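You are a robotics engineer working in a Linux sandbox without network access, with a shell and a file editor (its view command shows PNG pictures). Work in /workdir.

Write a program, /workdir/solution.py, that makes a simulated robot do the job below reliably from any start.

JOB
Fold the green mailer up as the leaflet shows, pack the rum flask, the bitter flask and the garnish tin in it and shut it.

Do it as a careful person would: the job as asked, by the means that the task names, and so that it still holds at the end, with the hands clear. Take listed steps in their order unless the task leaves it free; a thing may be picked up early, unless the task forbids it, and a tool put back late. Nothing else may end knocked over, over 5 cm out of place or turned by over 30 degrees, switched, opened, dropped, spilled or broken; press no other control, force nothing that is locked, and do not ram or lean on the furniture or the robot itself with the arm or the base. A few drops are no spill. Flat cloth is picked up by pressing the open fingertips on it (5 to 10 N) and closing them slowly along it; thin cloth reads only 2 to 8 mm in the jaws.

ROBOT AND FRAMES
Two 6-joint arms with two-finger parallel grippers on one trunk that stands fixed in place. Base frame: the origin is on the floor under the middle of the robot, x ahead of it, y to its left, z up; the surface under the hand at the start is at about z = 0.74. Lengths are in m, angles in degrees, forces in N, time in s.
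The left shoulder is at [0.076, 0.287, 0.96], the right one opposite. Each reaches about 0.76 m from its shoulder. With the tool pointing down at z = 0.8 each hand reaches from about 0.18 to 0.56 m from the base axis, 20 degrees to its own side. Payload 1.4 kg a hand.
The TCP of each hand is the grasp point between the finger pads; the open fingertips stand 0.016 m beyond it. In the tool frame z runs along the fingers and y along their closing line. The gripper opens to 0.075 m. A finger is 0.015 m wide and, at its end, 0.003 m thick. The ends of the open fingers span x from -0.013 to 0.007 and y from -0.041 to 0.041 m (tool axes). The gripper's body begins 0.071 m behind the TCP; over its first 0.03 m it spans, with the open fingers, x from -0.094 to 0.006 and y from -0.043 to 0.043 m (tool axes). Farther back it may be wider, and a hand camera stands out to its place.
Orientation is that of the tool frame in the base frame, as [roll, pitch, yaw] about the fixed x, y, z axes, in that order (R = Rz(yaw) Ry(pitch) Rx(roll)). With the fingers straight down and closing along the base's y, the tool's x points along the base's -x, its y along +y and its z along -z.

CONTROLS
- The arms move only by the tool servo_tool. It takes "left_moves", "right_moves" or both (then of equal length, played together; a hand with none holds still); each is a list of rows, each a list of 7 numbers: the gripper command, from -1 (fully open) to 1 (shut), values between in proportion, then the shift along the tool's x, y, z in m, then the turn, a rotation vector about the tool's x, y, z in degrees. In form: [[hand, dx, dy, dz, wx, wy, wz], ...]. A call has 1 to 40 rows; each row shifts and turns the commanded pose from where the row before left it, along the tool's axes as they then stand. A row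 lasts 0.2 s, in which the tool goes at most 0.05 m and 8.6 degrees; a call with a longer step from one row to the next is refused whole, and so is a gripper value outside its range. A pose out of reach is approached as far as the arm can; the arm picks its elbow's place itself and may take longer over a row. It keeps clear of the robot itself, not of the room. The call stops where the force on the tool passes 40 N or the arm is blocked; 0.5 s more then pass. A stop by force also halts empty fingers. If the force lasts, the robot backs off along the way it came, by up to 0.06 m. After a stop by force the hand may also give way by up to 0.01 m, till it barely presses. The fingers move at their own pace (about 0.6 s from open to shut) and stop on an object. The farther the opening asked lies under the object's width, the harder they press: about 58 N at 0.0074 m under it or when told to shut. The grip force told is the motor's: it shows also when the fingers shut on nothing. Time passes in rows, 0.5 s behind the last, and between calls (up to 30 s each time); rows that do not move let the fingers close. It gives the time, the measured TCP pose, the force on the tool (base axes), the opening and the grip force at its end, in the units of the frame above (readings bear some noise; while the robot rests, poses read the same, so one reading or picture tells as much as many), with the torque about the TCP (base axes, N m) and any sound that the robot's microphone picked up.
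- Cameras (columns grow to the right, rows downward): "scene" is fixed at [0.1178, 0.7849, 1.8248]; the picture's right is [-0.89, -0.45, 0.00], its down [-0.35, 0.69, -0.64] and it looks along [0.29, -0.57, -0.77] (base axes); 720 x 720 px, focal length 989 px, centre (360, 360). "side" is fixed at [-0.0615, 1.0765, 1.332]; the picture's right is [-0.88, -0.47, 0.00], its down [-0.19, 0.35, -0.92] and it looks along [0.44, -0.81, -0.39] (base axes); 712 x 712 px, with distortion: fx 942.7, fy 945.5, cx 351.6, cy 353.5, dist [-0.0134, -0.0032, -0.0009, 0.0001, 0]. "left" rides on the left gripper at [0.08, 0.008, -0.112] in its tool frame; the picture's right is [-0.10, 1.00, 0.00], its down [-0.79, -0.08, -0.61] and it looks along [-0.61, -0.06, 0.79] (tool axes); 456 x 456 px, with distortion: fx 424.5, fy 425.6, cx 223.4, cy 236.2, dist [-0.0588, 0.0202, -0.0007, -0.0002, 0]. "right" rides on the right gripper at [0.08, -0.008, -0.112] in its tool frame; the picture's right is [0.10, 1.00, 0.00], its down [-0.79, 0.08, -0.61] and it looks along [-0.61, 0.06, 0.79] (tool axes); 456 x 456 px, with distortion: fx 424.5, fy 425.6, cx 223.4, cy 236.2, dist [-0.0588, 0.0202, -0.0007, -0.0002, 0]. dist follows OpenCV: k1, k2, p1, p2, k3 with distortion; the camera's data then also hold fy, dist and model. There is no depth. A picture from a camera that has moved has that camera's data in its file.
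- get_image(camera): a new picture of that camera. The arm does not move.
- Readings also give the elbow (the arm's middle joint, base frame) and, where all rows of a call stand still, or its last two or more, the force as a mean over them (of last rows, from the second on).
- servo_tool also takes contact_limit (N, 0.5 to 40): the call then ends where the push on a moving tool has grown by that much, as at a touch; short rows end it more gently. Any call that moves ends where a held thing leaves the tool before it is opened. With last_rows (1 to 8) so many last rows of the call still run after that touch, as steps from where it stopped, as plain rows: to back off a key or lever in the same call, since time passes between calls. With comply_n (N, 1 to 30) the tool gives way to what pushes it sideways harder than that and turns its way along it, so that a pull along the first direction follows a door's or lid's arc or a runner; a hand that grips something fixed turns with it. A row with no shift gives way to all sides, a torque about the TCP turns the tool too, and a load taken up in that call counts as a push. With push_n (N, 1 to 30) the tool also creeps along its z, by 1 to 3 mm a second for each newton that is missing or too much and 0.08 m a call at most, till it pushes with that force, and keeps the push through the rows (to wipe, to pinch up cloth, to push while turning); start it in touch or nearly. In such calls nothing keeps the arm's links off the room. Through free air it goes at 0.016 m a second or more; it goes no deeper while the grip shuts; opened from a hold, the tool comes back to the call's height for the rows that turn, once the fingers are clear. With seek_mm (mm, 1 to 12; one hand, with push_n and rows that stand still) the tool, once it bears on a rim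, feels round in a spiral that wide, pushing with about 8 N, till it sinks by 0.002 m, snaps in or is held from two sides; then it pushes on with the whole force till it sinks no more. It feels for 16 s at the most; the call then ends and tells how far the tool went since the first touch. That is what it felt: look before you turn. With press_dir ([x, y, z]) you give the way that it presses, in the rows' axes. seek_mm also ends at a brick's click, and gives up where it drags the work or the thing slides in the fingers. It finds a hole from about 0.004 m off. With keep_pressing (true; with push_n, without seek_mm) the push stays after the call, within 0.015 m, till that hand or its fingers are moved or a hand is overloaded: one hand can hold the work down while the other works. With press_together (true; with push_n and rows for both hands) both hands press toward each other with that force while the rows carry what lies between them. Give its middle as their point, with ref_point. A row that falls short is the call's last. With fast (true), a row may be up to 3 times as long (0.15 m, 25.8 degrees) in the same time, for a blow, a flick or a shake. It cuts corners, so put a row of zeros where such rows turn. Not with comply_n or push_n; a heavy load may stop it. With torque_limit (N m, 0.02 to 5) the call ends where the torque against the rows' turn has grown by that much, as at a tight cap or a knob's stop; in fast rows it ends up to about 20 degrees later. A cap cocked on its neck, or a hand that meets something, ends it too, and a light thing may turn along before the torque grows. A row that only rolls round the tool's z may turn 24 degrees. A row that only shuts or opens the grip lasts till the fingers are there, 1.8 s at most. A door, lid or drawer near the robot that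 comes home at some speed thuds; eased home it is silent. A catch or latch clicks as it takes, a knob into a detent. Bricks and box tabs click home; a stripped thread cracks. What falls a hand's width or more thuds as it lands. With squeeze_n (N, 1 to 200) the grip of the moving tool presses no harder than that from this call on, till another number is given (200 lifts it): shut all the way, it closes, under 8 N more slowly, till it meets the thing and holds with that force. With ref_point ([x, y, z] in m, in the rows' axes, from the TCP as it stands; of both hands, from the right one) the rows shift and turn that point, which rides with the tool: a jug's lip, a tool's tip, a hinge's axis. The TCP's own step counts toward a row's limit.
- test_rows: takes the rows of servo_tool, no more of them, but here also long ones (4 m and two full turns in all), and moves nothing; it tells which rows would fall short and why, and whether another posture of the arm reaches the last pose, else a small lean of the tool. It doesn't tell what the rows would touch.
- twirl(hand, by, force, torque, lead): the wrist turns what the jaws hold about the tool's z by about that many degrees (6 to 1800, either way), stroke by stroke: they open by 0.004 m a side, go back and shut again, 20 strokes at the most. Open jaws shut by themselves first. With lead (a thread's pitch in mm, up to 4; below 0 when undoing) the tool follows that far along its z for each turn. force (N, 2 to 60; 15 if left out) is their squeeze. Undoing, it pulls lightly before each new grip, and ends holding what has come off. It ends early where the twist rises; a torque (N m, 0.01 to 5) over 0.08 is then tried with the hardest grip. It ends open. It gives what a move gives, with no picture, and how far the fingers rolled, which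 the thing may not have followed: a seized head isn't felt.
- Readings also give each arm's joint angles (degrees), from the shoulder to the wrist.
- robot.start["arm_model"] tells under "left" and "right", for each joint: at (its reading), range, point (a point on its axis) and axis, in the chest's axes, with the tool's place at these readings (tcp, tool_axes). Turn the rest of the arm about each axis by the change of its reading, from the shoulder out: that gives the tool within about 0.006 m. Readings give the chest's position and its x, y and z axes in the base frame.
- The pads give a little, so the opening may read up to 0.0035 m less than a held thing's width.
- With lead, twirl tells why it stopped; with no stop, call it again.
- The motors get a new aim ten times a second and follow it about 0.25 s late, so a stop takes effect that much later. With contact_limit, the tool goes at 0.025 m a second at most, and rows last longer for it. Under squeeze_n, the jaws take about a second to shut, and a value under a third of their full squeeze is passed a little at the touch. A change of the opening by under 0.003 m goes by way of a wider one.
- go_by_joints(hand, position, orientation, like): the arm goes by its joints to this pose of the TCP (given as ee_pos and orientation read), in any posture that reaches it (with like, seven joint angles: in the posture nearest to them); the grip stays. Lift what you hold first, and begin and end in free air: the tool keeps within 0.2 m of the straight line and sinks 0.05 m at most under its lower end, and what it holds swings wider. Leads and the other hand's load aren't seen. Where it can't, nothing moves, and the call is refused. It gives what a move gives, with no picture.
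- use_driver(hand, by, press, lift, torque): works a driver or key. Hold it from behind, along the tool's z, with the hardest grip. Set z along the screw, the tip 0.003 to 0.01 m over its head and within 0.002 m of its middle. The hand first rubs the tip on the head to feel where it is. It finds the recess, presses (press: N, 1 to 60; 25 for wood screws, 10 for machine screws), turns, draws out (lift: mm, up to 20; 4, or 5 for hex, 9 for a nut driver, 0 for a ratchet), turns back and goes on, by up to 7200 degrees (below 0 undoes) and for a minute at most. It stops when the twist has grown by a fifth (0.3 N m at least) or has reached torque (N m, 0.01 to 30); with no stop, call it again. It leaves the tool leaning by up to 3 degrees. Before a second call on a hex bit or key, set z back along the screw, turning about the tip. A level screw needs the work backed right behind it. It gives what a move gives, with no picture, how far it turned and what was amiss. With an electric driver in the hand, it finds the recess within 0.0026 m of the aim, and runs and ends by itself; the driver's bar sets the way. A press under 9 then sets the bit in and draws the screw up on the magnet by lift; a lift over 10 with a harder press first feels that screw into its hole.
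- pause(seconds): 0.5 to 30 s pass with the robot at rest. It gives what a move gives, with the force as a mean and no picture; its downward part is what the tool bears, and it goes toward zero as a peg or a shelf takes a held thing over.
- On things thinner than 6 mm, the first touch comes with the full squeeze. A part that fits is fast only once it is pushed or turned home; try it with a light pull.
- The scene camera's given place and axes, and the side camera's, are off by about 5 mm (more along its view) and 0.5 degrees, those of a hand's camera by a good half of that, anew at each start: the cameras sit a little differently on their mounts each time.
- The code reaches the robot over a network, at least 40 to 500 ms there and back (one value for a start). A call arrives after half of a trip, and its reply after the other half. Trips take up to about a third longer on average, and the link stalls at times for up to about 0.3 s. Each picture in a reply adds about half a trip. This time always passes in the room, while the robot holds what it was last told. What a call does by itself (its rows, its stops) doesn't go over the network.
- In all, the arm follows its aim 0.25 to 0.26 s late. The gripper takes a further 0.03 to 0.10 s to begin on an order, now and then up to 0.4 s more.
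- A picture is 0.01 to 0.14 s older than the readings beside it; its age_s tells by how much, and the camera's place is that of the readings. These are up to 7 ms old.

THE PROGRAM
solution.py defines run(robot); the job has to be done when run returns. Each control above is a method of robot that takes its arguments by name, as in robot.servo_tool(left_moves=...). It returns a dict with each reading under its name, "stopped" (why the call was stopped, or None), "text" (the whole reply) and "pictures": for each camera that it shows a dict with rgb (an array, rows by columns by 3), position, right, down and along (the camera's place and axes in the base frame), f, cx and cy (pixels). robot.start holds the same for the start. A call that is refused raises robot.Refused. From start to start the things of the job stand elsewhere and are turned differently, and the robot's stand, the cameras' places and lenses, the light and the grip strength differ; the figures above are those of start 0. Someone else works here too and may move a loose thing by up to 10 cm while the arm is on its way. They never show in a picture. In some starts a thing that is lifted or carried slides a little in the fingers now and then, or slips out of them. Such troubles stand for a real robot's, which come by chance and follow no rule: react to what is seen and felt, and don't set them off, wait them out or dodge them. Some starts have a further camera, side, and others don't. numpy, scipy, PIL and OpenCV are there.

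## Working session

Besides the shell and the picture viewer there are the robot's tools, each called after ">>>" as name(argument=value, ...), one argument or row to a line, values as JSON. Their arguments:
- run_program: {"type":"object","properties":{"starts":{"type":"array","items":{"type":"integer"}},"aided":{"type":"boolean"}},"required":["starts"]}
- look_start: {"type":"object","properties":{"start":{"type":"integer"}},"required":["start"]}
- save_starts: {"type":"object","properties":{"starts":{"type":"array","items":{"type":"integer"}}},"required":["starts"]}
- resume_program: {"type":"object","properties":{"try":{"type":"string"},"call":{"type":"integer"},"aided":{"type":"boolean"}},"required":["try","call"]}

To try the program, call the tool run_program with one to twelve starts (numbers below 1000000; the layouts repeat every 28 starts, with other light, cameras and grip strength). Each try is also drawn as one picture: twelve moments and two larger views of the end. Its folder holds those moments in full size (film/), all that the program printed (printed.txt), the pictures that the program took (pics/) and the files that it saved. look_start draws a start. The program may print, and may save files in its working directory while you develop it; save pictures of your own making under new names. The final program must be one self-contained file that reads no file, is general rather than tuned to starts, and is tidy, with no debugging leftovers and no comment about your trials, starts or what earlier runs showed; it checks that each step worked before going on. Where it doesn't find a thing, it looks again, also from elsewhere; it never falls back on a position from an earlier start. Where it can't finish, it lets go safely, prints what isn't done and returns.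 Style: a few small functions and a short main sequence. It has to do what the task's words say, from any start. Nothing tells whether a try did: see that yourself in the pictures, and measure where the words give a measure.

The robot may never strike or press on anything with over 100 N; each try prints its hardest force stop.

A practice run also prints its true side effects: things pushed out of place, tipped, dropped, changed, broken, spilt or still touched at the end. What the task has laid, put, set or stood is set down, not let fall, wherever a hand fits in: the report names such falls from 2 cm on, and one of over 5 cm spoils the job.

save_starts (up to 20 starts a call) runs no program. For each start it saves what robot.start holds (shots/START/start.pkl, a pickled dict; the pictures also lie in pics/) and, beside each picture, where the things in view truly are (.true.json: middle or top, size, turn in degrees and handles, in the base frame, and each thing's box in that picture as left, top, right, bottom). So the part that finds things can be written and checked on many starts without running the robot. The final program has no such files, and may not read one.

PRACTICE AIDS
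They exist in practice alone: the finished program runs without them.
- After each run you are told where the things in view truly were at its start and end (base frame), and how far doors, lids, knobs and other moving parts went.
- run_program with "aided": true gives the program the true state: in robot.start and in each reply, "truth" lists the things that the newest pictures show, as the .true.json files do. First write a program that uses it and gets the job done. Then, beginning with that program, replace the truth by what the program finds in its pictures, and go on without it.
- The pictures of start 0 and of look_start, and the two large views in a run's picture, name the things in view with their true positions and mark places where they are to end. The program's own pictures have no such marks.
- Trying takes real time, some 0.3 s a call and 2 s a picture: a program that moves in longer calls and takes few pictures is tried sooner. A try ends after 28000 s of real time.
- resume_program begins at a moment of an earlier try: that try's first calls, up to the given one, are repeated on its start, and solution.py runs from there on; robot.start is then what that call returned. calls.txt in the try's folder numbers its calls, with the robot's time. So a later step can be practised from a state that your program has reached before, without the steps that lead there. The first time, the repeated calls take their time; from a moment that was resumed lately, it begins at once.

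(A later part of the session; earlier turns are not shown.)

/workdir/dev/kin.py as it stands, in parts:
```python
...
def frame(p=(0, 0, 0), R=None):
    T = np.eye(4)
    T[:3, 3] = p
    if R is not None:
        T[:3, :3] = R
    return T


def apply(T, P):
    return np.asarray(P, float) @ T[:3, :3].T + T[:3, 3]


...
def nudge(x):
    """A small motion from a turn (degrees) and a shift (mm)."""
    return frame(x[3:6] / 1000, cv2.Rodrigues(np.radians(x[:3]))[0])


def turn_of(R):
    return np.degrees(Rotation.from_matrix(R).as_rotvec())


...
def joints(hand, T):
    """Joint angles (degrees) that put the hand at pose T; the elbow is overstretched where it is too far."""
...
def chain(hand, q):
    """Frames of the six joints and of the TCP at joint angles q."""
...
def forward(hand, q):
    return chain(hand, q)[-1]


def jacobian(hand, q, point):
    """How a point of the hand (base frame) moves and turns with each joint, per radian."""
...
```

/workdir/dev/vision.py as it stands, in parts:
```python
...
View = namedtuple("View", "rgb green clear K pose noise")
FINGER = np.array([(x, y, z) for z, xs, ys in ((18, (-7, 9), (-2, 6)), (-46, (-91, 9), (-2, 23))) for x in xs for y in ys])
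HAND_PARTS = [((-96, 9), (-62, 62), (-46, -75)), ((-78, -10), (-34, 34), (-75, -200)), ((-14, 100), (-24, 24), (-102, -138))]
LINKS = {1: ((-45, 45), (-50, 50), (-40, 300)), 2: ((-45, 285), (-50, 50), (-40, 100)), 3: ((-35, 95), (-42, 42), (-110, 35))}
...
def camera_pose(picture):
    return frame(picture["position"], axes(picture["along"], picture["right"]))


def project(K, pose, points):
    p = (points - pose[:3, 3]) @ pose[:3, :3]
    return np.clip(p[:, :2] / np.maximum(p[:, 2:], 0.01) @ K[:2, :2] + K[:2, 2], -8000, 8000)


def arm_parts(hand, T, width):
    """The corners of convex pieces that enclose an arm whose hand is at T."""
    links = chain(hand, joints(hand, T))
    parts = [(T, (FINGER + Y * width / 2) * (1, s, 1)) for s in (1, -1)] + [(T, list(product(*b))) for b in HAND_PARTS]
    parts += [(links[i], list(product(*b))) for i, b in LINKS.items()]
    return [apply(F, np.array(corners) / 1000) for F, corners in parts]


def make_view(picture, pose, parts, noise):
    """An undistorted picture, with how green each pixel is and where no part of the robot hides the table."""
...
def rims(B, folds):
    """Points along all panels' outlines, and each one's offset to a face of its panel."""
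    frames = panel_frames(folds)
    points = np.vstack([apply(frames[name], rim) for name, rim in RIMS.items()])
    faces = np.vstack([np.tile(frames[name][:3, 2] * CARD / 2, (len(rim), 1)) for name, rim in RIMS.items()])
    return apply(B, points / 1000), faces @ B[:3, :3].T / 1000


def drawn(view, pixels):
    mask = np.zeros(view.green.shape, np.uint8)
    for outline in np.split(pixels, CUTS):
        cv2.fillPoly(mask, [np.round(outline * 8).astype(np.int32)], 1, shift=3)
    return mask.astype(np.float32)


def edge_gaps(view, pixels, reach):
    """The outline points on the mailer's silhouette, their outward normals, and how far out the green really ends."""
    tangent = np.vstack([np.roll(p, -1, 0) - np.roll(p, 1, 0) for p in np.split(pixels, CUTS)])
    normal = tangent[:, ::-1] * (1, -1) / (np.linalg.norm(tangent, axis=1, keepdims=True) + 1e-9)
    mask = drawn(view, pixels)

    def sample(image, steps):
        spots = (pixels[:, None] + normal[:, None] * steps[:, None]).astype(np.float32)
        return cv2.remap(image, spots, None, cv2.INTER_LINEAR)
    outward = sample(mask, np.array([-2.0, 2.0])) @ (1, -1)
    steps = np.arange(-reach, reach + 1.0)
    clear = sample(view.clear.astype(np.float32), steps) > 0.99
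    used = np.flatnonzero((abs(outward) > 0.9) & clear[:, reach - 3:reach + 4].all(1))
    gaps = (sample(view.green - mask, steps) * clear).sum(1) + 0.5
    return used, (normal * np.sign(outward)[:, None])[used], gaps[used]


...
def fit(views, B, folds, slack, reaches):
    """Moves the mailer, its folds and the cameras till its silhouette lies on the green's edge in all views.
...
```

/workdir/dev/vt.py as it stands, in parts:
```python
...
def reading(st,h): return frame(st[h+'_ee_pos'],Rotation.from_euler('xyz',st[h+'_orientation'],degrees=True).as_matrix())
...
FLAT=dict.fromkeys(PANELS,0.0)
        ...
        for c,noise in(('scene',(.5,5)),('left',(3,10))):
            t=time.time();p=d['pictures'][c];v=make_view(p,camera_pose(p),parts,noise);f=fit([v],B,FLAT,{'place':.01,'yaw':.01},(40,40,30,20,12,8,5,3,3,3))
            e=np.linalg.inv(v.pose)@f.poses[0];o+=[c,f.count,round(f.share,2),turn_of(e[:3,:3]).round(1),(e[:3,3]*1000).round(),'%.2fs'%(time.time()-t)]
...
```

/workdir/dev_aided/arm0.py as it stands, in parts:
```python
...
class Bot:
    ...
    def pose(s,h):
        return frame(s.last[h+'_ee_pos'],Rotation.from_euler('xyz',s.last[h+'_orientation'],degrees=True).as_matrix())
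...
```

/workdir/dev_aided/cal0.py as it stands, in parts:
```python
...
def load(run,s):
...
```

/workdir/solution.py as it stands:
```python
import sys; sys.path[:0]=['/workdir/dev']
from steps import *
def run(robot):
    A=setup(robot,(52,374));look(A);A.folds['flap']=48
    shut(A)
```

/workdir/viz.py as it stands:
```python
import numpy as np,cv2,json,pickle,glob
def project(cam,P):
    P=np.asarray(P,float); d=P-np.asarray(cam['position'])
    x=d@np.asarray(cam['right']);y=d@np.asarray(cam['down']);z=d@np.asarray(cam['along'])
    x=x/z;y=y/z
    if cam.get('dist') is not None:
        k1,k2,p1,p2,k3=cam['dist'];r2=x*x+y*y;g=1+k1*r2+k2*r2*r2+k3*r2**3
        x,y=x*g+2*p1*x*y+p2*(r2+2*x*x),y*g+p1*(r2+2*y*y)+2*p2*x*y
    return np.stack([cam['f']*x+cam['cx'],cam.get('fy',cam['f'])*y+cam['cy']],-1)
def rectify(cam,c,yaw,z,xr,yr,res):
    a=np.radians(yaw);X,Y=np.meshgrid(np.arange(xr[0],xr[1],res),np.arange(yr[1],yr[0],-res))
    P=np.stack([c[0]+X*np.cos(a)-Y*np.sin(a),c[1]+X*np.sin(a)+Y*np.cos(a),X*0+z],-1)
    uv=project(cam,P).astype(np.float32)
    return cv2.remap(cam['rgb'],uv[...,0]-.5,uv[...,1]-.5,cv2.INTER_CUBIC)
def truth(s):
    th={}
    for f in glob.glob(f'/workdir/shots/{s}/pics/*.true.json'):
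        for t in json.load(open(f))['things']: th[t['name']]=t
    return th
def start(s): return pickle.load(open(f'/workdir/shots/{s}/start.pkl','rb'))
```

```bash
cd /workdir; python3 dev/vt.py
```

```text
0 scene 476 0.95 [-0.  -0.3  0.5] [-8. -5.  4.] 0.36s left 218 0.55 [1.4 1.2 1.8] [13. -8. -5.] 0.31s
1 scene 372 0.99 [ 0.1 -0.3 -0.4] [-1. -1.  3.] 0.27s left 97 0.67 [ 2.9  1.  -1. ] [-0. -3. -1.] 0.30s
2 scene 430 0.99 [0.2 0.4 0.1] [-2.  1. -4.] 0.35s left 174 0.78 [ 2.1 -0.1  3.5] [11.  6. -2.] 0.30s
3 scene 474 0.98 [-0.1  0.1 -0.4] [-1.  0. -8.] 0.34s left 162 0.78 [-0.3 -0.1  2.3] [-2. -3.  1.] 0.30s
4 scene 424 0.99 [-0.2  0.1 -0.4] [-0.  2. -3.] 0.34s left 166 0.83 [-0.5 -0.4  2.5] [ 1. -2. -5.] 0.30s
5 scene 341 0.99 [ 0.3 -0.3 -0.2] [-2. -1.  0.] 0.34s left 160 0.82 [-1.6 -1.9 -0.7] [-9. -4. -3.] 0.30s
6 scene 483 0.96 [0.  0.3 0.1] [ 6.  1. -4.] 0.31s left 201 0.59 [-0.3  2.3  1.5] [2. 8. 2.] 0.22s
7 scene 354 0.99 [ 0.2 -0.8 -0.9] [-1.  0. -3.] 0.20s left 175 0.74 [-0.5  2.5 -5.9] [-3. -2. -3.] 0.17s
8 scene 357 0.95 [0.3 0.  0.1] [ 5.  1. -6.] 0.25s left 101 0.87 [-0.9  2.8 -2.9] [-2. -5. -0.] 0.29s
9 scene 439 0.96 [-0.1 -0.1  0.1] [-6.  5.  1.] 0.31s left 190 0.72 [ 2.4  0.6 -0.8] [ 4.  6. -0.] 0.27s
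10 scene 428 0.95 [ 0.2  0.4 -0.3] [ 3.  0. -7.] 0.26s left 109 0.74 [ 1.1 -0.9  3.7] [5. 1. 3.] 0.25s
11 scene 486 0.96 [ 0.4 -0.4  0.2] [  4.  -1. -10.] 0.32s left 142 0.86 [-0.3  1.1 -0.8] [-2. -1.  0.] 0.25s
12 scene 480 0.95 [-0.2 -0.   0.5] [-6.  0.  8.] 0.42s left 156 0.83 [-0.9 -1.2  3. ] [ 0.  3. -8.] 0.38s
13 scene 465 0.98 [ 0.1  0.1 -0.5] [ 1. -0.  0.] 0.43s left 209 0.8 [3.5 2.1 3. ] [5. 9. 3.] 0.38s
14 scene 483 0.96 [ 0.1 -0.1 -0.1] [-5. -3.  1.] 0.42s left 195 0.73 [-2.3 -1.3 -1.5] [-3. -5.  4.] 0.38s
15 scene 478 0.96 [0.4 0.3 0. ] [-1. -3.  2.] 0.42s left 175 0.66 [-3.9 -2.8  6.8] [  8. -10.  -3.] 0.38s
16 scene 314 0.95 [ 0.2  0.2 -0. ] [-0. -1. -2.] 0.42s left 74 0.6 [-0.6  0.9 -0.3] [-1. -4.  5.] 0.38s
17 scene 425 0.93 [0.4 0.2 0.4] [-1. -0. -1.] 0.43s left 215 0.82 [-0.1  3.6 -1.2] [-5.  2.  1.] 0.39s
18 scene 479 0.96 [-0.2  0.1  0.2] [ 2. -1. -2.] 0.40s left 224 0.81 [ 0.8  1.6 -2.9] [-0.  2. -6.] 0.29s
19 scene 469 0.96 [-0.1  0.3 -0.1] [-0. -4.  5.] 0.31s left 175 0.8 [2.1 0.6 0.8] [ 3.  4. -4.] 0.28s
20 scene 470 0.97 [-0. -0.  0.] [ 2. -0.  2.] 0.31s left 150 0.77 [-1.5  0.1 -0. ] [ 1. -1. -1.] 0.28s
21 scene 377 0.99 [-0.   0.1  0.3] [-1. -1. -2.] 0.31s left 138 0.86 [0.5 2.9 0.2] [-4.  1.  5.] 0.28s
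22 scene 446 0.96 [ 0.6 -0.4  0.5] [ -0.  -0. -10.] 0.32s left 118 0.5 [-1.1  0.8 -0.9] [-1.  1. -4.] 0.28s
23 scene 296 0.97 [-0.2  0.   0.4] [-2.  0.  0.] 0.31s left 243 0.85 [-3.1  0.4  1.3] [-2. -7. -6.] 0.25s
24 scene 407 0.96 [ 0.5  0.2 -0.2] [-2. -3.  2.] 0.26s left 185 0.84 [-0.2  0.9 -2.1] [-0. -0. -7.] 0.18s
25 scene 438 0.99 [-0.1  0.2 -0.4] [ 2. -3.  0.] 0.20s left 211 0.79 [-0.8  1.4 -2.1] [ 4. -2.  2.] 0.17s
26 scene 411 0.96 [-0.4  0.3  0.7] [-4.  2. -0.] 0.31s left 225 0.85 [-0.5  0.4  1.9] [ 1.  6. -0.] 0.19s
27 scene 475 0.99 [0.  0.4 0.6] [ 3.  2. -2.] 0.20s left 187 0.93 [-2.8  0.1 -2.1] [ -2. -11.  -5.] 0.17s
```

View /tmp/m.png

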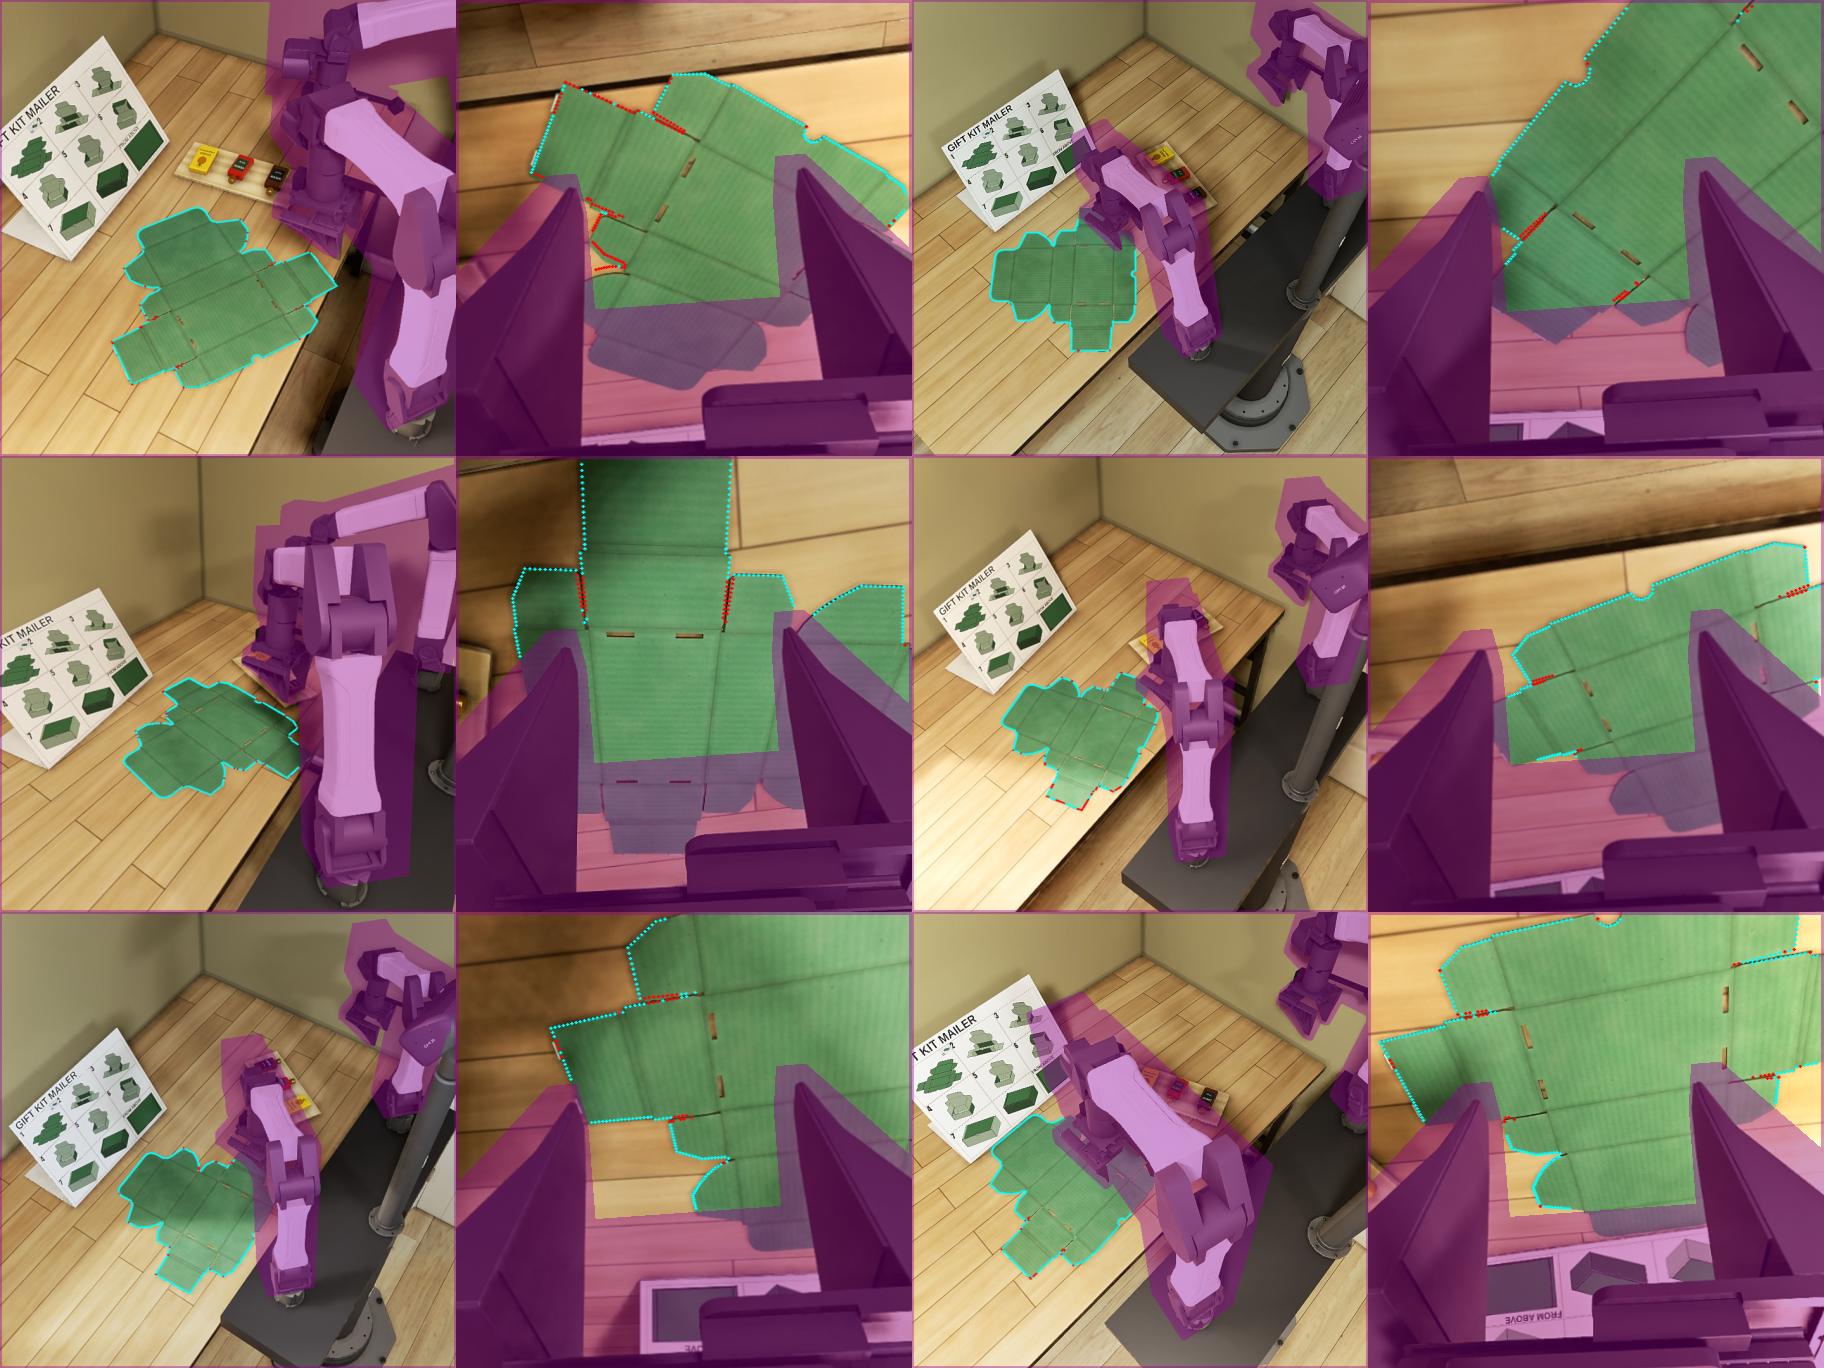

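```bash
cd /workdir; cat dev/srch.py | head -40; python3 -c "
import viz
for s in (0,13,19,23):
    for n,t in viz.truth(s).items():
        if 'green' not in n: print(s,n,{k:v for k,v in t.items() if k not in('name','box')})
d=viz.start(0);print(d.keys());print({k:v for k,v in d['pictures']['left'].items() if k!='rgb'})
"; cat runs/005_start26/solution.py
```

```text
from chk import *
from core import *
import itertools
def box_at(x,y,yaw=-90): return frame((x,y,TABLE),rot(Z,yaw))
def _pts(poly,s=2.5):
    poly=np.array(poly,float);lo,hi=poly.min(0),poly.max(0)
    g=np.stack(np.meshgrid(np.arange(lo[0],hi[0],s),np.arange(lo[1],hi[1],s)),-1).reshape(-1,2);g=np.c_[g,0*g[:,0]]
    e=np.vstack([a+(b-a)*np.linspace(0,1,int(np.linalg.norm(b-a)/1.5)+2)[:,None] for a,b in zip(poly,np.roll(poly,-1,0))])
    return np.vstack([g[pdist(g,poly)<-1.39],np.c_[e,0*e[:,0]]])
PP={n:_pts(p[3]) for n,p in PANELS.items()}
def tree(folds,names):
    F=panel_frames(folds);return cKDTree(np.vstack([apply(F[n],PP[n]) for n in names]),balanced_tree=False,compact_nodes=False)
def rate(h,Bs,tip,ang,w,finger,trees,others,touch,items=False):
    """least slack (mm / deg) of one pose, with its name"""
    out=[]
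    for B in Bs:
        T=hand_at(B,tip,ang,w,finger).pose;m=margin(h,T);out.append((m,'joint'))
        if m<0: return (m-60,'joint')
        L=links(h,joints(h,T));out.append((trunk(np.vstack([apply(T,BODY[h]),L[:330]])),'trunk'))
    T=hand_at(np.eye(4),tip,ang,w,finger).pose;f=fingers(w/1000);d=16-f[:,2]*1000
    f=apply(T,f)*1000;b=apply(T,BODY[h])*1000;L=apply(np.linalg.inv(B),L)*1000;allp=np.vstack([b,L])
    out.append((allp[:,2].min()-5,'table'));out.append(((f[:,2]+12-d*.25)[d>8].min(),'ftable'))
    if items: 
        k=allp[:,0]>items
        if k.any(): out.append((allp[k,2].min()-32,'items'))
    if min(out)[0]<0: return (min(out)[0]-30,min(out)[1])
    out.append((trees[0].query(allp,distance_upper_bound=30)[0].min()-4,'body'))
    if trees[1] is not None: out.append((trees[1].query(f,distance_upper_bound=30)[0].min()*1.5,'finger'))
    for Fi,poly,sg in trees[2]:
        p=apply(Fi,f);k=(pdist(p*[1,1,0],poly)<-1.39)&(d>touch)
        if k.any(): out.append(((-sg*p[k,2]-1.4)[:].min()*2+8,'touch'))
    if others is not None: out.append((others.query(np.vstack([allp,f]),distance_upper_bound=50)[0].min()-12,'hand'))
    return min(out)
def prep(h,Bs,wp,other):
    names=list(PANELS);t=wp.get('on',[]);fo=wp['folds']
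    trees=[tree(fo,names),tree(fo,[n for n in names if n not in t and n not in wp.get('skip',[])]),[(np.linalg.inv(panel_frames(fo)[n]),PANELS[n][3],wp.get('sign',1)) for n in t]]
    o=wp.get('other',other)
    if o is not None:
        B=Bs[-1];o=cKDTree(apply(np.linalg.inv(B),np.vstack(list(cloud(OTHER[h],hand_at(B,*o).pose,o[2] if len(o)>2 else 0).values())))*1000)
    return trees,o
0 rum flask {'centre': [0.498, -0.172, 0.76], 'size': [0.042, 0.088, 0.02], 'yaw': 4.0, 'tilt': 0, 'foot_top_z': [0.75, 0.77]}
0 bitter flask {'centre': [0.59, -0.165, 0.76], 'size': [0.042, 0.088, 0.02], 'yaw': 0.0, 'tilt': 0, 'foot_top_z': [0.75, 0.77]}
0 garnish tin {'centre': [0.682, -0.159, 0.759], 'size': [0.048, 0.085, 0.018], 'yaw': 7.0, 'tilt': 0, 'foot_top_z': [0.75, 0.768]}
0 goods board {'centre': [0.59, -0.165, 0.745], 'size': [0.12, 0.29, 0.01], 'yaw': -86.0, 'tilt': 0, 'foot_top_z': [0.74, 0.75]}
13 rum flask {'centre': [0.515, -0.189, 0.76], 'size': [0.042, 0.088, 0.02], 'yaw': 81.0, 'tilt': 0, 'foot_top_z': [0.75, 0.77]}
13 bitter flask {'centre': [0.529, -0.098, 0.76], 'size': [0.042, 0.088, 0.02], 'yaw': 77.0, 'tilt': 0, 'foot_top_z': [0.75, 0.77]}
13 garnish tin {'centre': [0.543, -0.007, 0.759], 'size': [0.048, 0.085, 0.018], 'yaw': 84.0, 'tilt': 0, 'foot_top_z': [0.75, 0.768]}
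19 rum flask {'centre': [0.752, -0.112, 0.76], 'size': [0.042, 0.088, 0.02], 'yaw': 179.0, 'tilt': 0, 'foot_top_z': [0.75, 0.77]}
19 bitter flask {'centre': [0.66, -0.11, 0.76], 'size': [0.042, 0.088, 0.02], 'yaw': 175.0, 'tilt': 0, 'foot_top_z': [0.75, 0.77]}
19 garnish tin {'centre': [0.568, -0.108, 0.759], 'size': [0.048, 0.085, 0.018], 'yaw': -178.0, 'tilt': 0, 'foot_top_z': [0.75, 0.768]}
19 goods board {'centre': [0.66, -0.11, 0.745], 'size': [0.12, 0.29, 0.01], 'yaw': 89.0, 'tilt': 0, 'foot_top_z': [0.74, 0.75]}
23 rum flask {'centre': [0.396, -0.161, 0.76], 'size': [0.042, 0.088, 0.02], 'yaw': 20.0, 'tilt': 0, 'foot_top_z': [0.75, 0.77]}
23 bitter flask {'centre': [0.482, -0.13, 0.76], 'size': [0.042, 0.088, 0.02], 'yaw': 16.0, 'tilt': 0, 'foot_top_z': [0.75, 0.77]}
23 garnish tin {'centre': [0.569, -0.098, 0.759], 'size': [0.048, 0.085, 0.018], 'yaw': 23.0, 'tilt': 0, 'foot_top_z': [0.75, 0.768]}
dict_keys(['stopped', 'text', 'clock', 'left_ee_pos', 'left_orientation', 'left_wrist_force', 'left_torque', 'left_gripper_width', 'left_finger_force', 'left_joint angles', 'left_elbow', 'right_ee_pos', 'right_orientation', 'right_wrist_force', 'right_torque', 'right_gripper_width', 'right_finger_force', 'right_joint angles', 'right_elbow', 'chest position', 'chest axes', 'pictures', 'arm_model'])
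{'position': array([0.1699, 0.1201, 1.1341]), 'right': array([ 0.1005,  0.995 , -0.0085]), 'down': array([ 0.787 , -0.0743,  0.6124]), 'along': array([ 0.6087, -0.0682, -0.7905]), 'f': 424.5, 'cx': 223.4, 'cy': 236.2, 'fy': 425.6, 'dist': array([-0.0588,  0.0202, -0.0007, -0.0002,  0.    ]), 'model': 'radial', 'age_s': 0.043}
import sys; sys.path[:0]=['/workdir/dev']
from arm0 import *
def run(robot):
    b=Bot(robot); rng=np.random.default_rng(1)
    m=tr(robot.start['truth'],'green mailer'); c=np.array(m['centre'])
    park={'left':down([.25,.5,.98],45),'right':down([.25,-.5,.98],-45)}
    b.jgo(park,{'left':-1,'right':-1}); b.pic('scene')
    for h in SIDE:
        poses=[]
        while len(poses)<22:
            R=down([0,0,0],rng.uniform(-180,180),rng.uniform(-25,55),rng.uniform(-35,35))[:3,:3]
            tgt=c+[*rng.uniform(-.08,.08,2),0]; v=R@unit([-.45,0,.89]); cam=tgt-v*rng.uniform(.25,.45)
            T=frame(cam-R@[.08,0,-.112],R)
            if margin(h,T)>5 and .84<T[2,3]<1.05 and v[2]<-.65 and T[0,3]<.55 and T[0,3]>.22: poses.append(T)
        while poses:
            i=np.argmin([abs(joints(h,T)-b.q(h)).max() for T in poses]);T=poses.pop(i)
            b.jgo({h:T}); b.pic(h)
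            if np.abs(b.pose(h)-b.cmd[h]).max()>.02: print(b.last['text'][:200]); b.cmd[h]=b.pose(h)
        b.jgo({h:park[h]})
    b.save()
```

```bash
cd /workdir; python3 - <<'E'
import re
s=open('dev/vision.py').read()
s=s.replace('''FINGER = np.array([(x, y, z) for z, xs, ys in ((18, (-7, 9), (-2, 6)), (-46, (-91, 9), (-2, 23))) for x in xs for y in ys])
HAND_PARTS = [((-96, 9), (-62, 62), (-46, -75)), ''','''FINGER = np.array([(x, y, z) for z, xs, ys in ((18, (-7, 8), (-1, 6)), (-46, (-91, 8), (-1, 23)), (-66, (-91, 8), (-1, 23)))
                   for x in xs for y in ys])
HAND_PARTS = [((-96, 9), (-62, 62), (-62, -80)), ''')
s=s.replace('''    outward = sample(mask, np.array([-2.0, 2.0])) @ (1, -1)''','''    outward = sample(cv2.morphologyEx(mask, cv2.MORPH_CLOSE, np.ones((7, 7))), np.array([-2.0, 2.0])) @ (1, -1)''')
s=s.replace('''def drawn(view, pixels):
    mask = np.zeros(view.green.shape, np.uint8)''','''def drawn(shape, pixels):
    mask = np.zeros(shape, np.uint8)''').replace('mask = drawn(view, pixels)','mask = drawn(view.green.shape, pixels)')
s+='''

def top_view(view, image, centre, half, cell):
    """The image laid out on the level plane through centre: rows run along y, columns along x, `half` cells each way."""
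    x, y = np.meshgrid(*[np.arange(-half, half + 1) * cell] * 2)
    pixels = project(view.K, view.pose, centre + np.c_[x.ravel(), y.ravel(), np.zeros(x.size)])
    return cv2.remap(image, pixels.reshape(*x.shape, 2).astype(np.float32), None, cv2.INTER_LINEAR)


def search(view, B, folds, turn, half=130, cell=0.005):
    """Where on the table, within `turn` degrees of B, the mailer's silhouette covers the green best."""
    seen = top_view(view, (2 * view.green - 1) * view.clear, B[:3, 3], half, cell)
    eye, found = view.pose[:3, 3], []
    for yaw in np.arange(-turn, turn + 1, 4):
        turned = B @ frame(R=rot(Z, yaw))
        rays = rims(turned, folds)[0] - eye
        shadow = eye + rays * (TABLE - eye[2]) / rays[:, 2:]
        score = cv2.filter2D(seen, -1, drawn((161, 161), (shadow - B[:3, 3])[:, :2] / cell + 80), borderType=cv2.BORDER_CONSTANT)
        _, best, _, spot = cv2.minMaxLoc(score)
        found.append((best, frame([*(np.array(spot) - half) * cell, 0]) @ turned))
    return max(found, key=lambda f: f[0])[1]
'''
open('dev/vision.py','w').write(s)
s=open('dev/vt.py').read()
s=s.replace("f=fit([v],B,FLAT,{'place':.01,'yaw':.01},(40,40,30,20,12,8,5,3,3,3))","C=search(v,frame((.45,.1,.74)),FLAT,180) if c=='scene' else B;f=fit([v],B,FLAT,{'place':.01,'yaw':.01},(40,40,30,20,12,8,5,3,3,3));D=np.linalg.inv(B)@C;o+=[(D[:2,3]*1000).round(),turn_of(D[:3,:3])[2].round()]*(c=='scene')")
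open('dev/vt.py','w').write(s)
E
python3 dev/vt.py
```

```text
0 [ 15. -13.] 1.0 scene 428 0.99 [-0.1 -0.3  0.5] [-8. -5.  3.] 1.56s left 206 0.96 [3.8 2.2 2.7] [5. 6. 4.] 0.28s
1 [ -1. -11.] -2.0 scene 352 0.99 [ 0.1 -0.3 -0.4] [-1. -1.  3.] 1.56s left 141 0.96 [ 4.5  1.  -1.3] [0. 5. 3.] 0.28s
2 [-2.  6.] -1.0 scene 398 0.99 [0.2 0.4 0.1] [-2.  1. -4.] 1.79s left 178 0.98 [1.8 0.  3.6] [11.  4. -1.] 0.29s
3 [2. 1.] -0.0 scene 441 0.99 [-0.1  0.1 -0.4] [-1.  0. -7.] 1.61s left 178 0.96 [-0.4 -0.1  2.1] [-1. -4.  1.] 0.31s
4 [14.  6.] -0.0 scene 383 0.98 [-0.2  0.1 -0.4] [-0.  2. -2.] 1.55s left 186 0.98 [-0.6 -0.9  2.5] [ 5. -2. -4.] 0.31s
5 [ -4. -16.] -2.0 scene 305 0.99 [ 0.3 -0.3 -0.2] [-2. -1. -0.] 1.72s left 169 0.96 [-1.7 -1.8 -0.8] [-9. -5. -3.] 0.29s
6 [8. 7.] 1.0 scene 422 0.99 [-0.   0.3  0. ] [ 6.  1. -4.] 1.60s left 215 0.98 [-1.3  2.8  1.9] [-1.  2.  0.] 0.30s
7 [  9. -21.] 0.0 scene 319 1.0 [ 0.2 -0.8 -0.9] [-1. -0. -3.] 1.31s left 162 0.93 [-0.8  3.1 -5.8] [-8. -3. -2.] 0.18s
8 [-2.  0.] -1.0 scene 312 0.98 [0.3 0.  0.1] [ 4.  1. -6.] 1.12s left 157 0.99 [-0.4  2.9 -2.8] [-4. -2. -0.] 0.19s
9 [11. -6.] -1.0 scene 379 1.0 [-0.1 -0.1  0.1] [-6.  5.  1.] 1.17s left 170 0.98 [ 2.5  0.6 -0.7] [3. 7. 0.] 0.17s
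10 [0. 9.] 0.0 scene 403 0.96 [ 0.2  0.4 -0.3] [ 3.  0. -7.] 1.06s left 160 0.98 [ 1.3 -1.6  3.2] [10.  2.  5.] 0.18s
11 [-10.  -3.] -2.0 scene 431 0.99 [ 0.4 -0.3  0.2] [  4.  -1. -10.] 1.10s left 157 0.99 [ 0.2  1.3 -0.8] [-3.  3.  1.] 0.18s
12 [  0. -12.] -0.0 scene 422 0.99 [-0.2 -0.1  0.5] [-5.  1.  8.] 1.34s left 210 0.98 [-1.8 -1.   3.3] [-0. -4. -7.] 0.23s
13 [ 4. -1.] -1.0 scene 426 1.0 [ 0.1  0.1 -0.5] [ 1. -0.  0.] 1.19s left 220 0.98 [3.8 1.8 2.6] [ 8. 11.  3.] 0.19s
14 [ 2. -5.] -2.0 scene 431 1.0 [ 0.1 -0.1 -0.1] [-5. -3.  1.] 1.10s left 195 0.91 [-2.8 -0.5 -0.9] [-8. -8.  4.] 0.17s
15 [-3. 12.] 0.0 scene 431 0.99 [0.4 0.3 0. ] [-1. -3.  2.] 1.20s left 141 0.98 [-3.  -2.5  7.2] [ 4. -3. -6.] 0.17s
16 [-2. -6.] -1.0 scene 286 0.99 [ 0.2  0.2 -0. ] [-0. -1. -2.] 1.33s left 107 0.98 [-0.4  1.6  0.4] [-3. -1. -3.] 0.29s
17 [-2. -2.] 2.0 scene 366 0.99 [0.4 0.2 0.5] [-1. -0. -1.] 1.27s left 238 0.99 [-0.1  3.7 -1.2] [-5.  1.  1.] 0.18s
18 [-4. -1.] 1.0 scene 427 1.0 [-0.2  0.2  0.1] [ 2. -1. -2.] 1.34s left 263 0.98 [ 0.9  1.5 -2.8] [ 0.  2. -5.] 0.29s
19 [-4. -1.] -0.0 scene 426 0.98 [-0.1  0.3 -0.1] [-0. -4.  5.] 1.65s left 182 0.95 [2.5 0.6 0.9] [ 3.  6. -4.] 0.29s
20 [ 7. -1.] 2.0 scene 430 0.99 [-0. -0.  0.] [ 2. -0.  2.] 1.40s left 182 0.98 [-1.6  0.7  0.4] [-4. -2. -0.] 0.19s
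21 [ 6. -1.] 1.0 scene 344 1.0 [-0.   0.1  0.3] [-1. -1. -2.] 1.09s left 132 0.96 [0.7 2.9 0.2] [-4.  3.  5.] 0.17s
22 [  0. -12.] 1.0 scene 391 0.99 [ 0.6 -0.4  0.5] [ -0.  -0. -10.] 1.28s left 122 0.98 [-1.2  0.9 -0.9] [-2.  1. -4.] 0.18s
23 [9. 4.] 2.0 scene 263 0.99 [-0.2  0.   0.4] [-2. -0.  0.] 1.19s left 247 0.94 [-3.   0.2  1.3] [-1. -6. -6.] 0.29s
24 [-11.  -8.] 0.0 scene 358 1.0 [ 0.5  0.2 -0.2] [-2. -3.  2.] 1.62s left 198 0.99 [-0.3  0.9 -2.1] [-0. -0. -7.] 0.28s
25 [8. 4.] 0.0 scene 422 0.99 [-0.1  0.2 -0.4] [ 2. -3.  0.] 1.52s left 238 0.97 [-1.   1.8 -2. ] [ 1. -3.  2.] 0.18s
26 [12.  2.] 1.0 scene 361 1.0 [-0.4  0.3  0.7] [-4.  2. -0.] 1.55s left 288 0.94 [-1.1  0.4  2. ] [ 1.  2. -0.] 0.32s
27 [-2. -9.] 0.0 scene 443 0.98 [0.  0.4 0.6] [ 3.  2. -2.] 1.84s left 214 0.99 [-3.   0.1 -2. ] [ -2. -12.  -4.] 0.30s
```

```bash
cd /workdir; cat > dev/cal2.py <<'E'
from vt import *
np.set_printoptions(precision=2,suppress=True,linewidth=200)
inv=np.linalg.inv
out={}
for s in (26,0):
    L=pickle.load(open(f'/workdir/runs/005_start{s}/log.pkl','rb'))
    m=viz.truth(s)['green mailer'];B=frame([*m['centre'][:2],.74],rot(Z,m['yaw']));st0=viz.start(s)
    M={h:inv(reading(st0,h))@camera_pose(st0['pictures'][h]) for h in SIDE};D={h:[] for h in SIDE};prev={}
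    for e in L:
        h=e['cam']
        if h not in D: continue
        p=e['pic'];C=camera_pose(p);T=C@inv(M[h]);v=make_view(p,C,arm_parts(h,T,75),(3,10))
        f=fit([v],B,FLAT,{'place':.01,'yaw':.01},(40,40,30,20,12,8,5,3,3,3))
        q=joints(h,T);sd=np.sqrt(np.diag(inv(f.information)))
        print(s,h,f.count,round(f.share,2),sd,((T-reading(e['state'],h))[:3,3]*1000))
        if f.share>.85 and f.count>80: D[h].append(dict(q=q,C=f.poses[0],I=f.information,dq=q-prev.get(h,q)))
        prev[h]=q
    out[s]=B,M,D
pickle.dump(out,open('/tmp/cal2.pkl','wb'))
E
python3 dev/cal2.py | awk 'NR%4==0'; python3 -c "
import pickle
for s,(B,M,D) in pickle.load(open('/tmp/cal2.pkl','rb')).items(): print(s,{h:len(d) for h,d in D.items()})"
```

```text
26 left 139 0.96 [0.38 0.36 0.13 2.86 2.91 0.96] [0.71 0.4  0.69]
26 left 227 0.99 [0.21 0.24 0.1  1.84 1.7  0.82] [-0.99 -0.04 -0.43]
26 left 113 0.96 [0.63 0.75 0.19 4.76 4.33 2.75] [-1.53  0.71 -0.64]
26 left 103 0.95 [0.64 0.67 0.17 3.89 3.71 1.66] [-1.37  1.6  -0.9 ]
26 left 86 0.97 [1.02 0.79 0.2  3.98 5.12 1.2 ] [ 0.37  1.26 -0.43]
26 right 155 0.99 [0.28 0.35 0.19 2.42 2.   1.  ] [-0.06  0.26  0.33]
26 right 94 0.99 [1.18 1.03 0.96 5.45 6.44 1.72] [-1.22 -0.63  0.12]
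26 right 15 0.81 [1.72 1.63 1.54 8.49 8.37 8.11] [-0.46 -0.11 -0.09]
26 right 144 0.96 [0.38 0.35 0.11 2.57 2.61 0.67] [ 0.09 -0.99 -0.31]
26 right 124 0.98 [0.49 0.33 0.15 2.36 3.34 1.54] [ 0.55 -1.08 -0.82]
26 right 105 0.98 [0.71 0.47 0.59 2.77 4.99 1.43] [-0.84 -1.03  0.78]
0 left 175 0.98 [0.23 0.33 0.16 2.93 1.96 1.02] [ 0.51 -0.07 -0.15]
0 left 162 0.91 [0.44 0.58 0.11 4.44 3.49 1.24] [ 0.08  1.26 -0.13]
0 left 45 0.93 [1.3  1.3  0.75 7.19 8.29 4.49] [0.24 1.21 0.49]
0 left 177 0.93 [0.49 0.29 0.19 2.51 4.36 2.71] [-0.2   1.3  -0.27]
0 left 26 0.0 [2.13 1.43 2.38 8.32 8.26 8.18] [ 0.98 -0.47  0.66]
0 right 163 0.96 [0.23 0.19 0.16 1.54 1.75 0.91] [-0.6  -0.01 -0.62]
0 right 97 0.98 [0.37 0.64 0.26 4.58 2.63 2.78] [-0.86  0.83  0.43]
0 right 198 0.98 [0.28 0.29 0.16 2.29 2.14 1.25] [-1.7   1.05  0.5 ]
0 right 214 0.95 [0.25 0.26 0.13 2.24 2.07 0.83] [-2.31  0.7   0.51]
0 right 154 0.97 [0.42 0.44 0.13 3.06 2.89 0.73] [-1.97  0.   -0.4 ]
0 right 136 0.97 [0.22 0.31 0.11 2.39 1.76 0.74] [-0.5  -0.46  0.02]
26 {'left': 20, 'right': 19}
0 {'left': 15, 'right': 20}
```

```bash
cd /workdir; cat > dev/cal3.py <<'E'
from vt import *
np.set_printoptions(precision=2,suppress=True,linewidth=220)
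inv=np.linalg.inv
out=pickle.load(open('/tmp/cal2.pkl','rb'))
def grav(h,q):
    F=chain(h,q);s=SIDE[h];ax=[-s*Z,Y,Y,Y,s*X,s*Z]
    com=[(1,[0,0,.132],1.4),(2,[.125,0,.05],1.0),(3,[.02,0,-.06],.45),(4,[0,0,0],.4),(5,[0,0,-.07],.7)]
    t=np.zeros(6)
    for i in range(6):
        for j,c,m in com:
            if j>=i: t[i]+=np.cross(apply(F[j],c)-F[i][:3,3],[0,0,-9.81*m])@(F[i][:3,:3]@ax[i])
    return t
def log6(T): return np.r_[turn_of(T[:3,:3]),T[:3,3]*1000]
def solve(s,model,sq,show=True):
    B,M,D=out[s];S=[]
    for h in D:
        for d in D[h]:
            C=d['C'];J=jacobian(h,d['q'],C[:3,3])*np.pi/180;J=np.vstack([C[:3,:3].T@J[3:]*180/np.pi,C[:3,:3].T@J[:3]*1000])
            I=d['I']-np.diag([3**-2]*3+[10**-2]*3)*.9
            cov=inv(I)*.25+J@np.diag(np.square(sq))@J.T;S.append((h,d,np.linalg.cholesky(inv(cov)).T,grav(h,d['q']),np.linalg.slogdet(cov)[1],J,cov))
    def res(x,raw=False):
        W=B@nudge(np.r_[0,0,x[2],x[0],x[1],0])@inv(B);r=[]
        for h,d,L,g,_,J,cov in S:
            y=x[3:].reshape(2,-1)[int(h=='right')];q=d['q']+y[:6]
            if 'grav' in model: q=q+y[12:18]*g
            if 'sign' in model: q=q+y[18:24]*np.tanh(g/.05)
            if 'dir' in model: q=q+y[18:24]*np.tanh(d['dq'])
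            if 'gain' in model: q=q+y[18:24]*(d['q']-[0,30,90,40,90,0])/60
            if 'sin' in model: q=q+y[18:24]*np.sin(np.radians(d['q']))+y[24:30]*np.cos(np.radians(d['q']))
            e=log6(inv(W@d['C'])@forward(h,q)@M[h]@nudge(y[6:12]))
            r.append(np.square(sq)*(J.T@inv(cov)@e) if raw else L@e)
        if raw: return np.array(r)
        return np.r_[np.ravel(r),x/np.r_[5,5,2,np.tile([3]*6+[.3]*3+[3]*3+[1]*18,2)]]
    o=least_squares(res,np.zeros(63),loss='soft_l1');x=o.x
    print(s,model,'nll %.1f'%(o.cost+sum(e[4] for e in S)/2),'chi2/n %.2f'%np.mean(o.fun[:-63]**2),'blank',x[:3],'joint res',res(x,True).std(0))
    if show:
        for y in x[3:].reshape(2,-1): print('     off',y[:6],'mnt',y[6:12],'g',y[12:18],'k',y[18:24])
if __name__=='__main__':
  for s in out:
    for m in ('off','grav','grav sign','grav dir','grav gain','grav sin'): solve(s,m,np.array([.1,.1,.1,.2,.2,.2]))
E
python3 dev/cal3.py
```

```text
26 off nll -59.2 chi2/n 0.98 blank [1.62 0.22 0.11] joint res [0.08 0.1  0.05 0.13 0.17 0.13]
     off [ 0.4   0.46 -0.76  0.44  1.01 -0.8 ] mnt [-0.17  0.15  0.07  1.92  4.33 -0.91] g [-0.  0. -0. -0.  0.  0.] k [-0. -0.  0.  0. -0. -0.]
     off [-0.61  0.81 -0.89  1.52  0.02 -0.89] mnt [ 0.22 -0.08 -0.07 -0.06 -2.17  5.7 ] g [0. 0. 0. 0. 0. 0.] k [0. 0. 0. 0. 0. 0.]
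26 grav nll -67.5 chi2/n 0.86 blank [ 2.03 -0.3   0.07] joint res [0.08 0.1  0.04 0.1  0.13 0.13]
     off [ 0.49  0.21 -0.48  0.33  1.03 -0.75] mnt [-0.2   0.12  0.05  1.87  4.27 -0.62] g [ 0.    0.02 -0.05  0.54 -0.78  0.  ] k [-0.  0. -0. -0. -0.  0.]
     off [-0.57 -0.05 -1.43  1.3   0.09 -0.82] mnt [ 0.23 -0.07 -0.06 -0.16 -1.99  5.48] g [-0.    0.07  0.15  0.29 -0.29  0.  ] k [0. 0. 0. 0. 0. 0.]
26 grav sign nll -68.0 chi2/n 0.86 blank [ 2.02 -0.38  0.08] joint res [0.08 0.1  0.04 0.09 0.13 0.13]
     off [ 0.5   0.18 -0.4   0.23  1.04 -0.74] mnt [-0.2   0.13  0.06  1.87  4.28 -0.67] g [-0.    0.02 -0.05  0.45 -1.14  0.  ] k [ 0.    0.02 -0.04  0.13  0.08  0.  ]
     off [-0.56 -0.05 -1.24  1.18  0.09 -0.82] mnt [ 0.22 -0.07 -0.06 -0.17 -1.95  5.43] g [ 0.    0.07  0.14  0.22 -0.35  0.  ] k [ 0.   -0.01 -0.13  0.13  0.01  0.  ]
26 grav dir nll -71.5 chi2/n 0.83 blank [ 1.8  -0.34  0.09] joint res [0.08 0.1  0.04 0.09 0.12 0.13]
     off [ 0.47  0.29 -0.66  0.27  1.03 -0.78] mnt [-0.2   0.12  0.05  1.86  4.47 -0.92] g [-0.    0.02  0.    0.41 -0.82 -0.  ] k [-0.    0.07  0.03  0.    0.   -0.07]
     off [-0.52 -0.14 -1.21  1.21  0.1  -0.81] mnt [ 0.26 -0.03 -0.03 -0.16 -1.85  5.  ] g [-0.    0.09  0.1   0.31 -0.05  0.  ] k [-0.06 -0.04  0.05  0.03  0.07 -0.05]
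26 grav gain nll -72.8 chi2/n 0.80 blank [2.53 0.31 0.07] joint res [0.08 0.09 0.04 0.09 0.14 0.13]
     off [ 0.59  0.3  -1.54  0.51  1.04 -0.71] mnt [-0.2   0.11  0.04  1.93  4.37 -0.55] g [-0.    0.05  0.08  0.11 -0.09  0.  ] k [-0.11  0.1   0.61  0.24  0.36  0.01]
     off [-0.62 -0.29 -1.37  1.56  0.09 -0.92] mnt [ 0.21 -0.07 -0.06 -0.1  -2.06  5.22] g [-0.    0.11  0.12  0.08  0.02 -0.  ] k [-0.08 -0.32 -0.11 -0.45  0.15 -0.06]
26 grav sin nll -74.5 chi2/n 0.76 blank [2.86 0.3  0.06] joint res [0.08 0.09 0.04 0.1  0.13 0.13]
     off [ 0.25  0.56 -1.79  0.88  0.29 -0.68] mnt [-0.2   0.1   0.04  1.95  4.36 -0.4 ] g [ 0.    0.06  0.09  0.05 -0.23 -0.  ] k [ 0.09 -0.05  0.13 -0.06  0.83  0.01]
     off [-1.13 -0.21 -1.11  1.12 -0.06 -0.89] mnt [ 0.19 -0.07 -0.06 -0.06 -2.02  5.07] g [-0.    0.11  0.11  0.07 -0.04  0.  ] k [ 0.24 -0.37 -0.16 -0.    0.15 -0.08]
0 off nll -44.5 chi2/n 1.18 blank [ -6.42 -19.82   3.  ] joint res [0.09 0.06 0.05 0.14 0.16 0.17]
     off [-3.04  0.04  0.1   4.98 -0.24 -0.87] mnt [-0.19  0.03  0.09 -2.85 -1.94  4.24] g [ 0.  0. -0. -0.  0. -0.] k [-0.  0.  0.  0. -0. -0.]
     off [ 2.25 -0.26  0.34 -2.47 -0.16 -0.07] mnt [ 0.15 -0.17 -0.07 -2.24  0.72  2.76] g [0. 0. 0. 0. 0. 0.] k [0. 0. 0. 0. 0. 0.]
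0 grav nll -49.0 chi2/n 1.10 blank [ -6.29 -18.97   2.94] joint res [0.09 0.05 0.05 0.12 0.13 0.17]
     off [-2.96  0.17  0.73  4.92 -0.31 -0.86] mnt [-0.19  0.06  0.12 -2.91 -1.79  4.57] g [-0.    0.   -0.15  0.59 -0.79 -0.  ] k [-0. -0. -0.  0. -0.  0.]
     off [ 2.16 -0.82 -0.22 -2.5  -0.22 -0.11] mnt [ 0.19 -0.19 -0.08 -2.27  0.57  2.94] g [-0.    0.05  0.1   0.11  0.53  0.  ] k [0. 0. 0. 0. 0. 0.]
0 grav sign nll -52.8 chi2/n 1.06 blank [ -6.27 -18.64   2.91] joint res [0.09 0.05 0.04 0.11 0.13 0.17]
     off [-2.94  0.29  0.93  4.85 -0.32 -0.89] mnt [-0.12  0.04  0.11 -3.02 -1.74  4.43] g [-0.   -0.01 -0.21 -0.04  0.1   0.  ] k [ 0.    0.03  0.1   0.27 -0.27 -0.  ]
     off [ 2.12 -0.72 -0.11 -2.32 -0.22 -0.12] mnt [ 0.2  -0.18 -0.07 -2.23  0.52  2.93] g [ 0.    0.05  0.09  0.18 -0.46 -0.  ] k [-0.   -0.08 -0.01 -0.21  0.24  0.  ]
0 grav dir nll -53.9 chi2/n 1.02 blank [ -6.02 -18.61   2.91] joint res [0.09 0.05 0.04 0.1  0.13 0.16]
     off [-2.89  0.38  0.59  4.82 -0.3  -0.87] mnt [-0.19  0.05  0.12 -2.99 -1.9   4.04] g [-0.   -0.01 -0.13  0.74 -0.85  0.  ] k [-0.11  0.03  0.07  0.19 -0.01 -0.08]
     off [ 2.11 -0.95 -0.2  -2.49 -0.22 -0.14] mnt [ 0.19 -0.18 -0.07 -2.24  0.46  3.09] g [0.   0.05 0.11 0.11 0.44 0.  ] k [ 0.04 -0.01  0.02  0.02 -0.03 -0.05]
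0 grav gain nll -56.5 chi2/n 0.98 blank [ -4.65 -17.09   2.71] joint res [0.09 0.05 0.04 0.11 0.13 0.15]
     off [-2.56  0.61 -0.4   5.08 -0.32 -0.76] mnt [-0.21  0.03  0.09 -2.95 -1.89  4.87] g [ 0.   -0.02 -0.02  0.29 -0.27 -0.  ] k [-0.21  0.22  0.43  0.    0.33  0.03]
     off [ 1.42 -1.12  0.7  -2.66 -0.23 -0.09] mnt [ 0.25 -0.21 -0.09 -2.34 -0.21  4.22] g [0.   0.02 0.04 0.41 0.29 0.  ] k [ 0.7   0.13 -0.22  0.   -0.09 -0.06]
0 grav sin nll -58.7 chi2/n 0.94 blank [ -4.64 -17.12   2.7 ] joint res [0.09 0.05 0.04 0.1  0.12 0.14]
     off [-2.74  0.01 -0.88  4.2  -0.86 -0.77] mnt [-0.21  0.02  0.09 -2.94 -1.81  4.73] g [ 0.   -0.03 -0.    0.31 -0.18 -0.  ] k [-0.18  0.38  0.42  0.73  0.62  0.02]
     off [ 2.05 -1.03  0.7  -2.59 -0.91 -0.07] mnt [ 0.23 -0.21 -0.09 -2.31 -0.19  4.19] g [ 0.    0.01  0.03  0.38  0.14 -0.  ] k [ 0.41  0.15  0.02 -0.02  0.73 -0.11]
```

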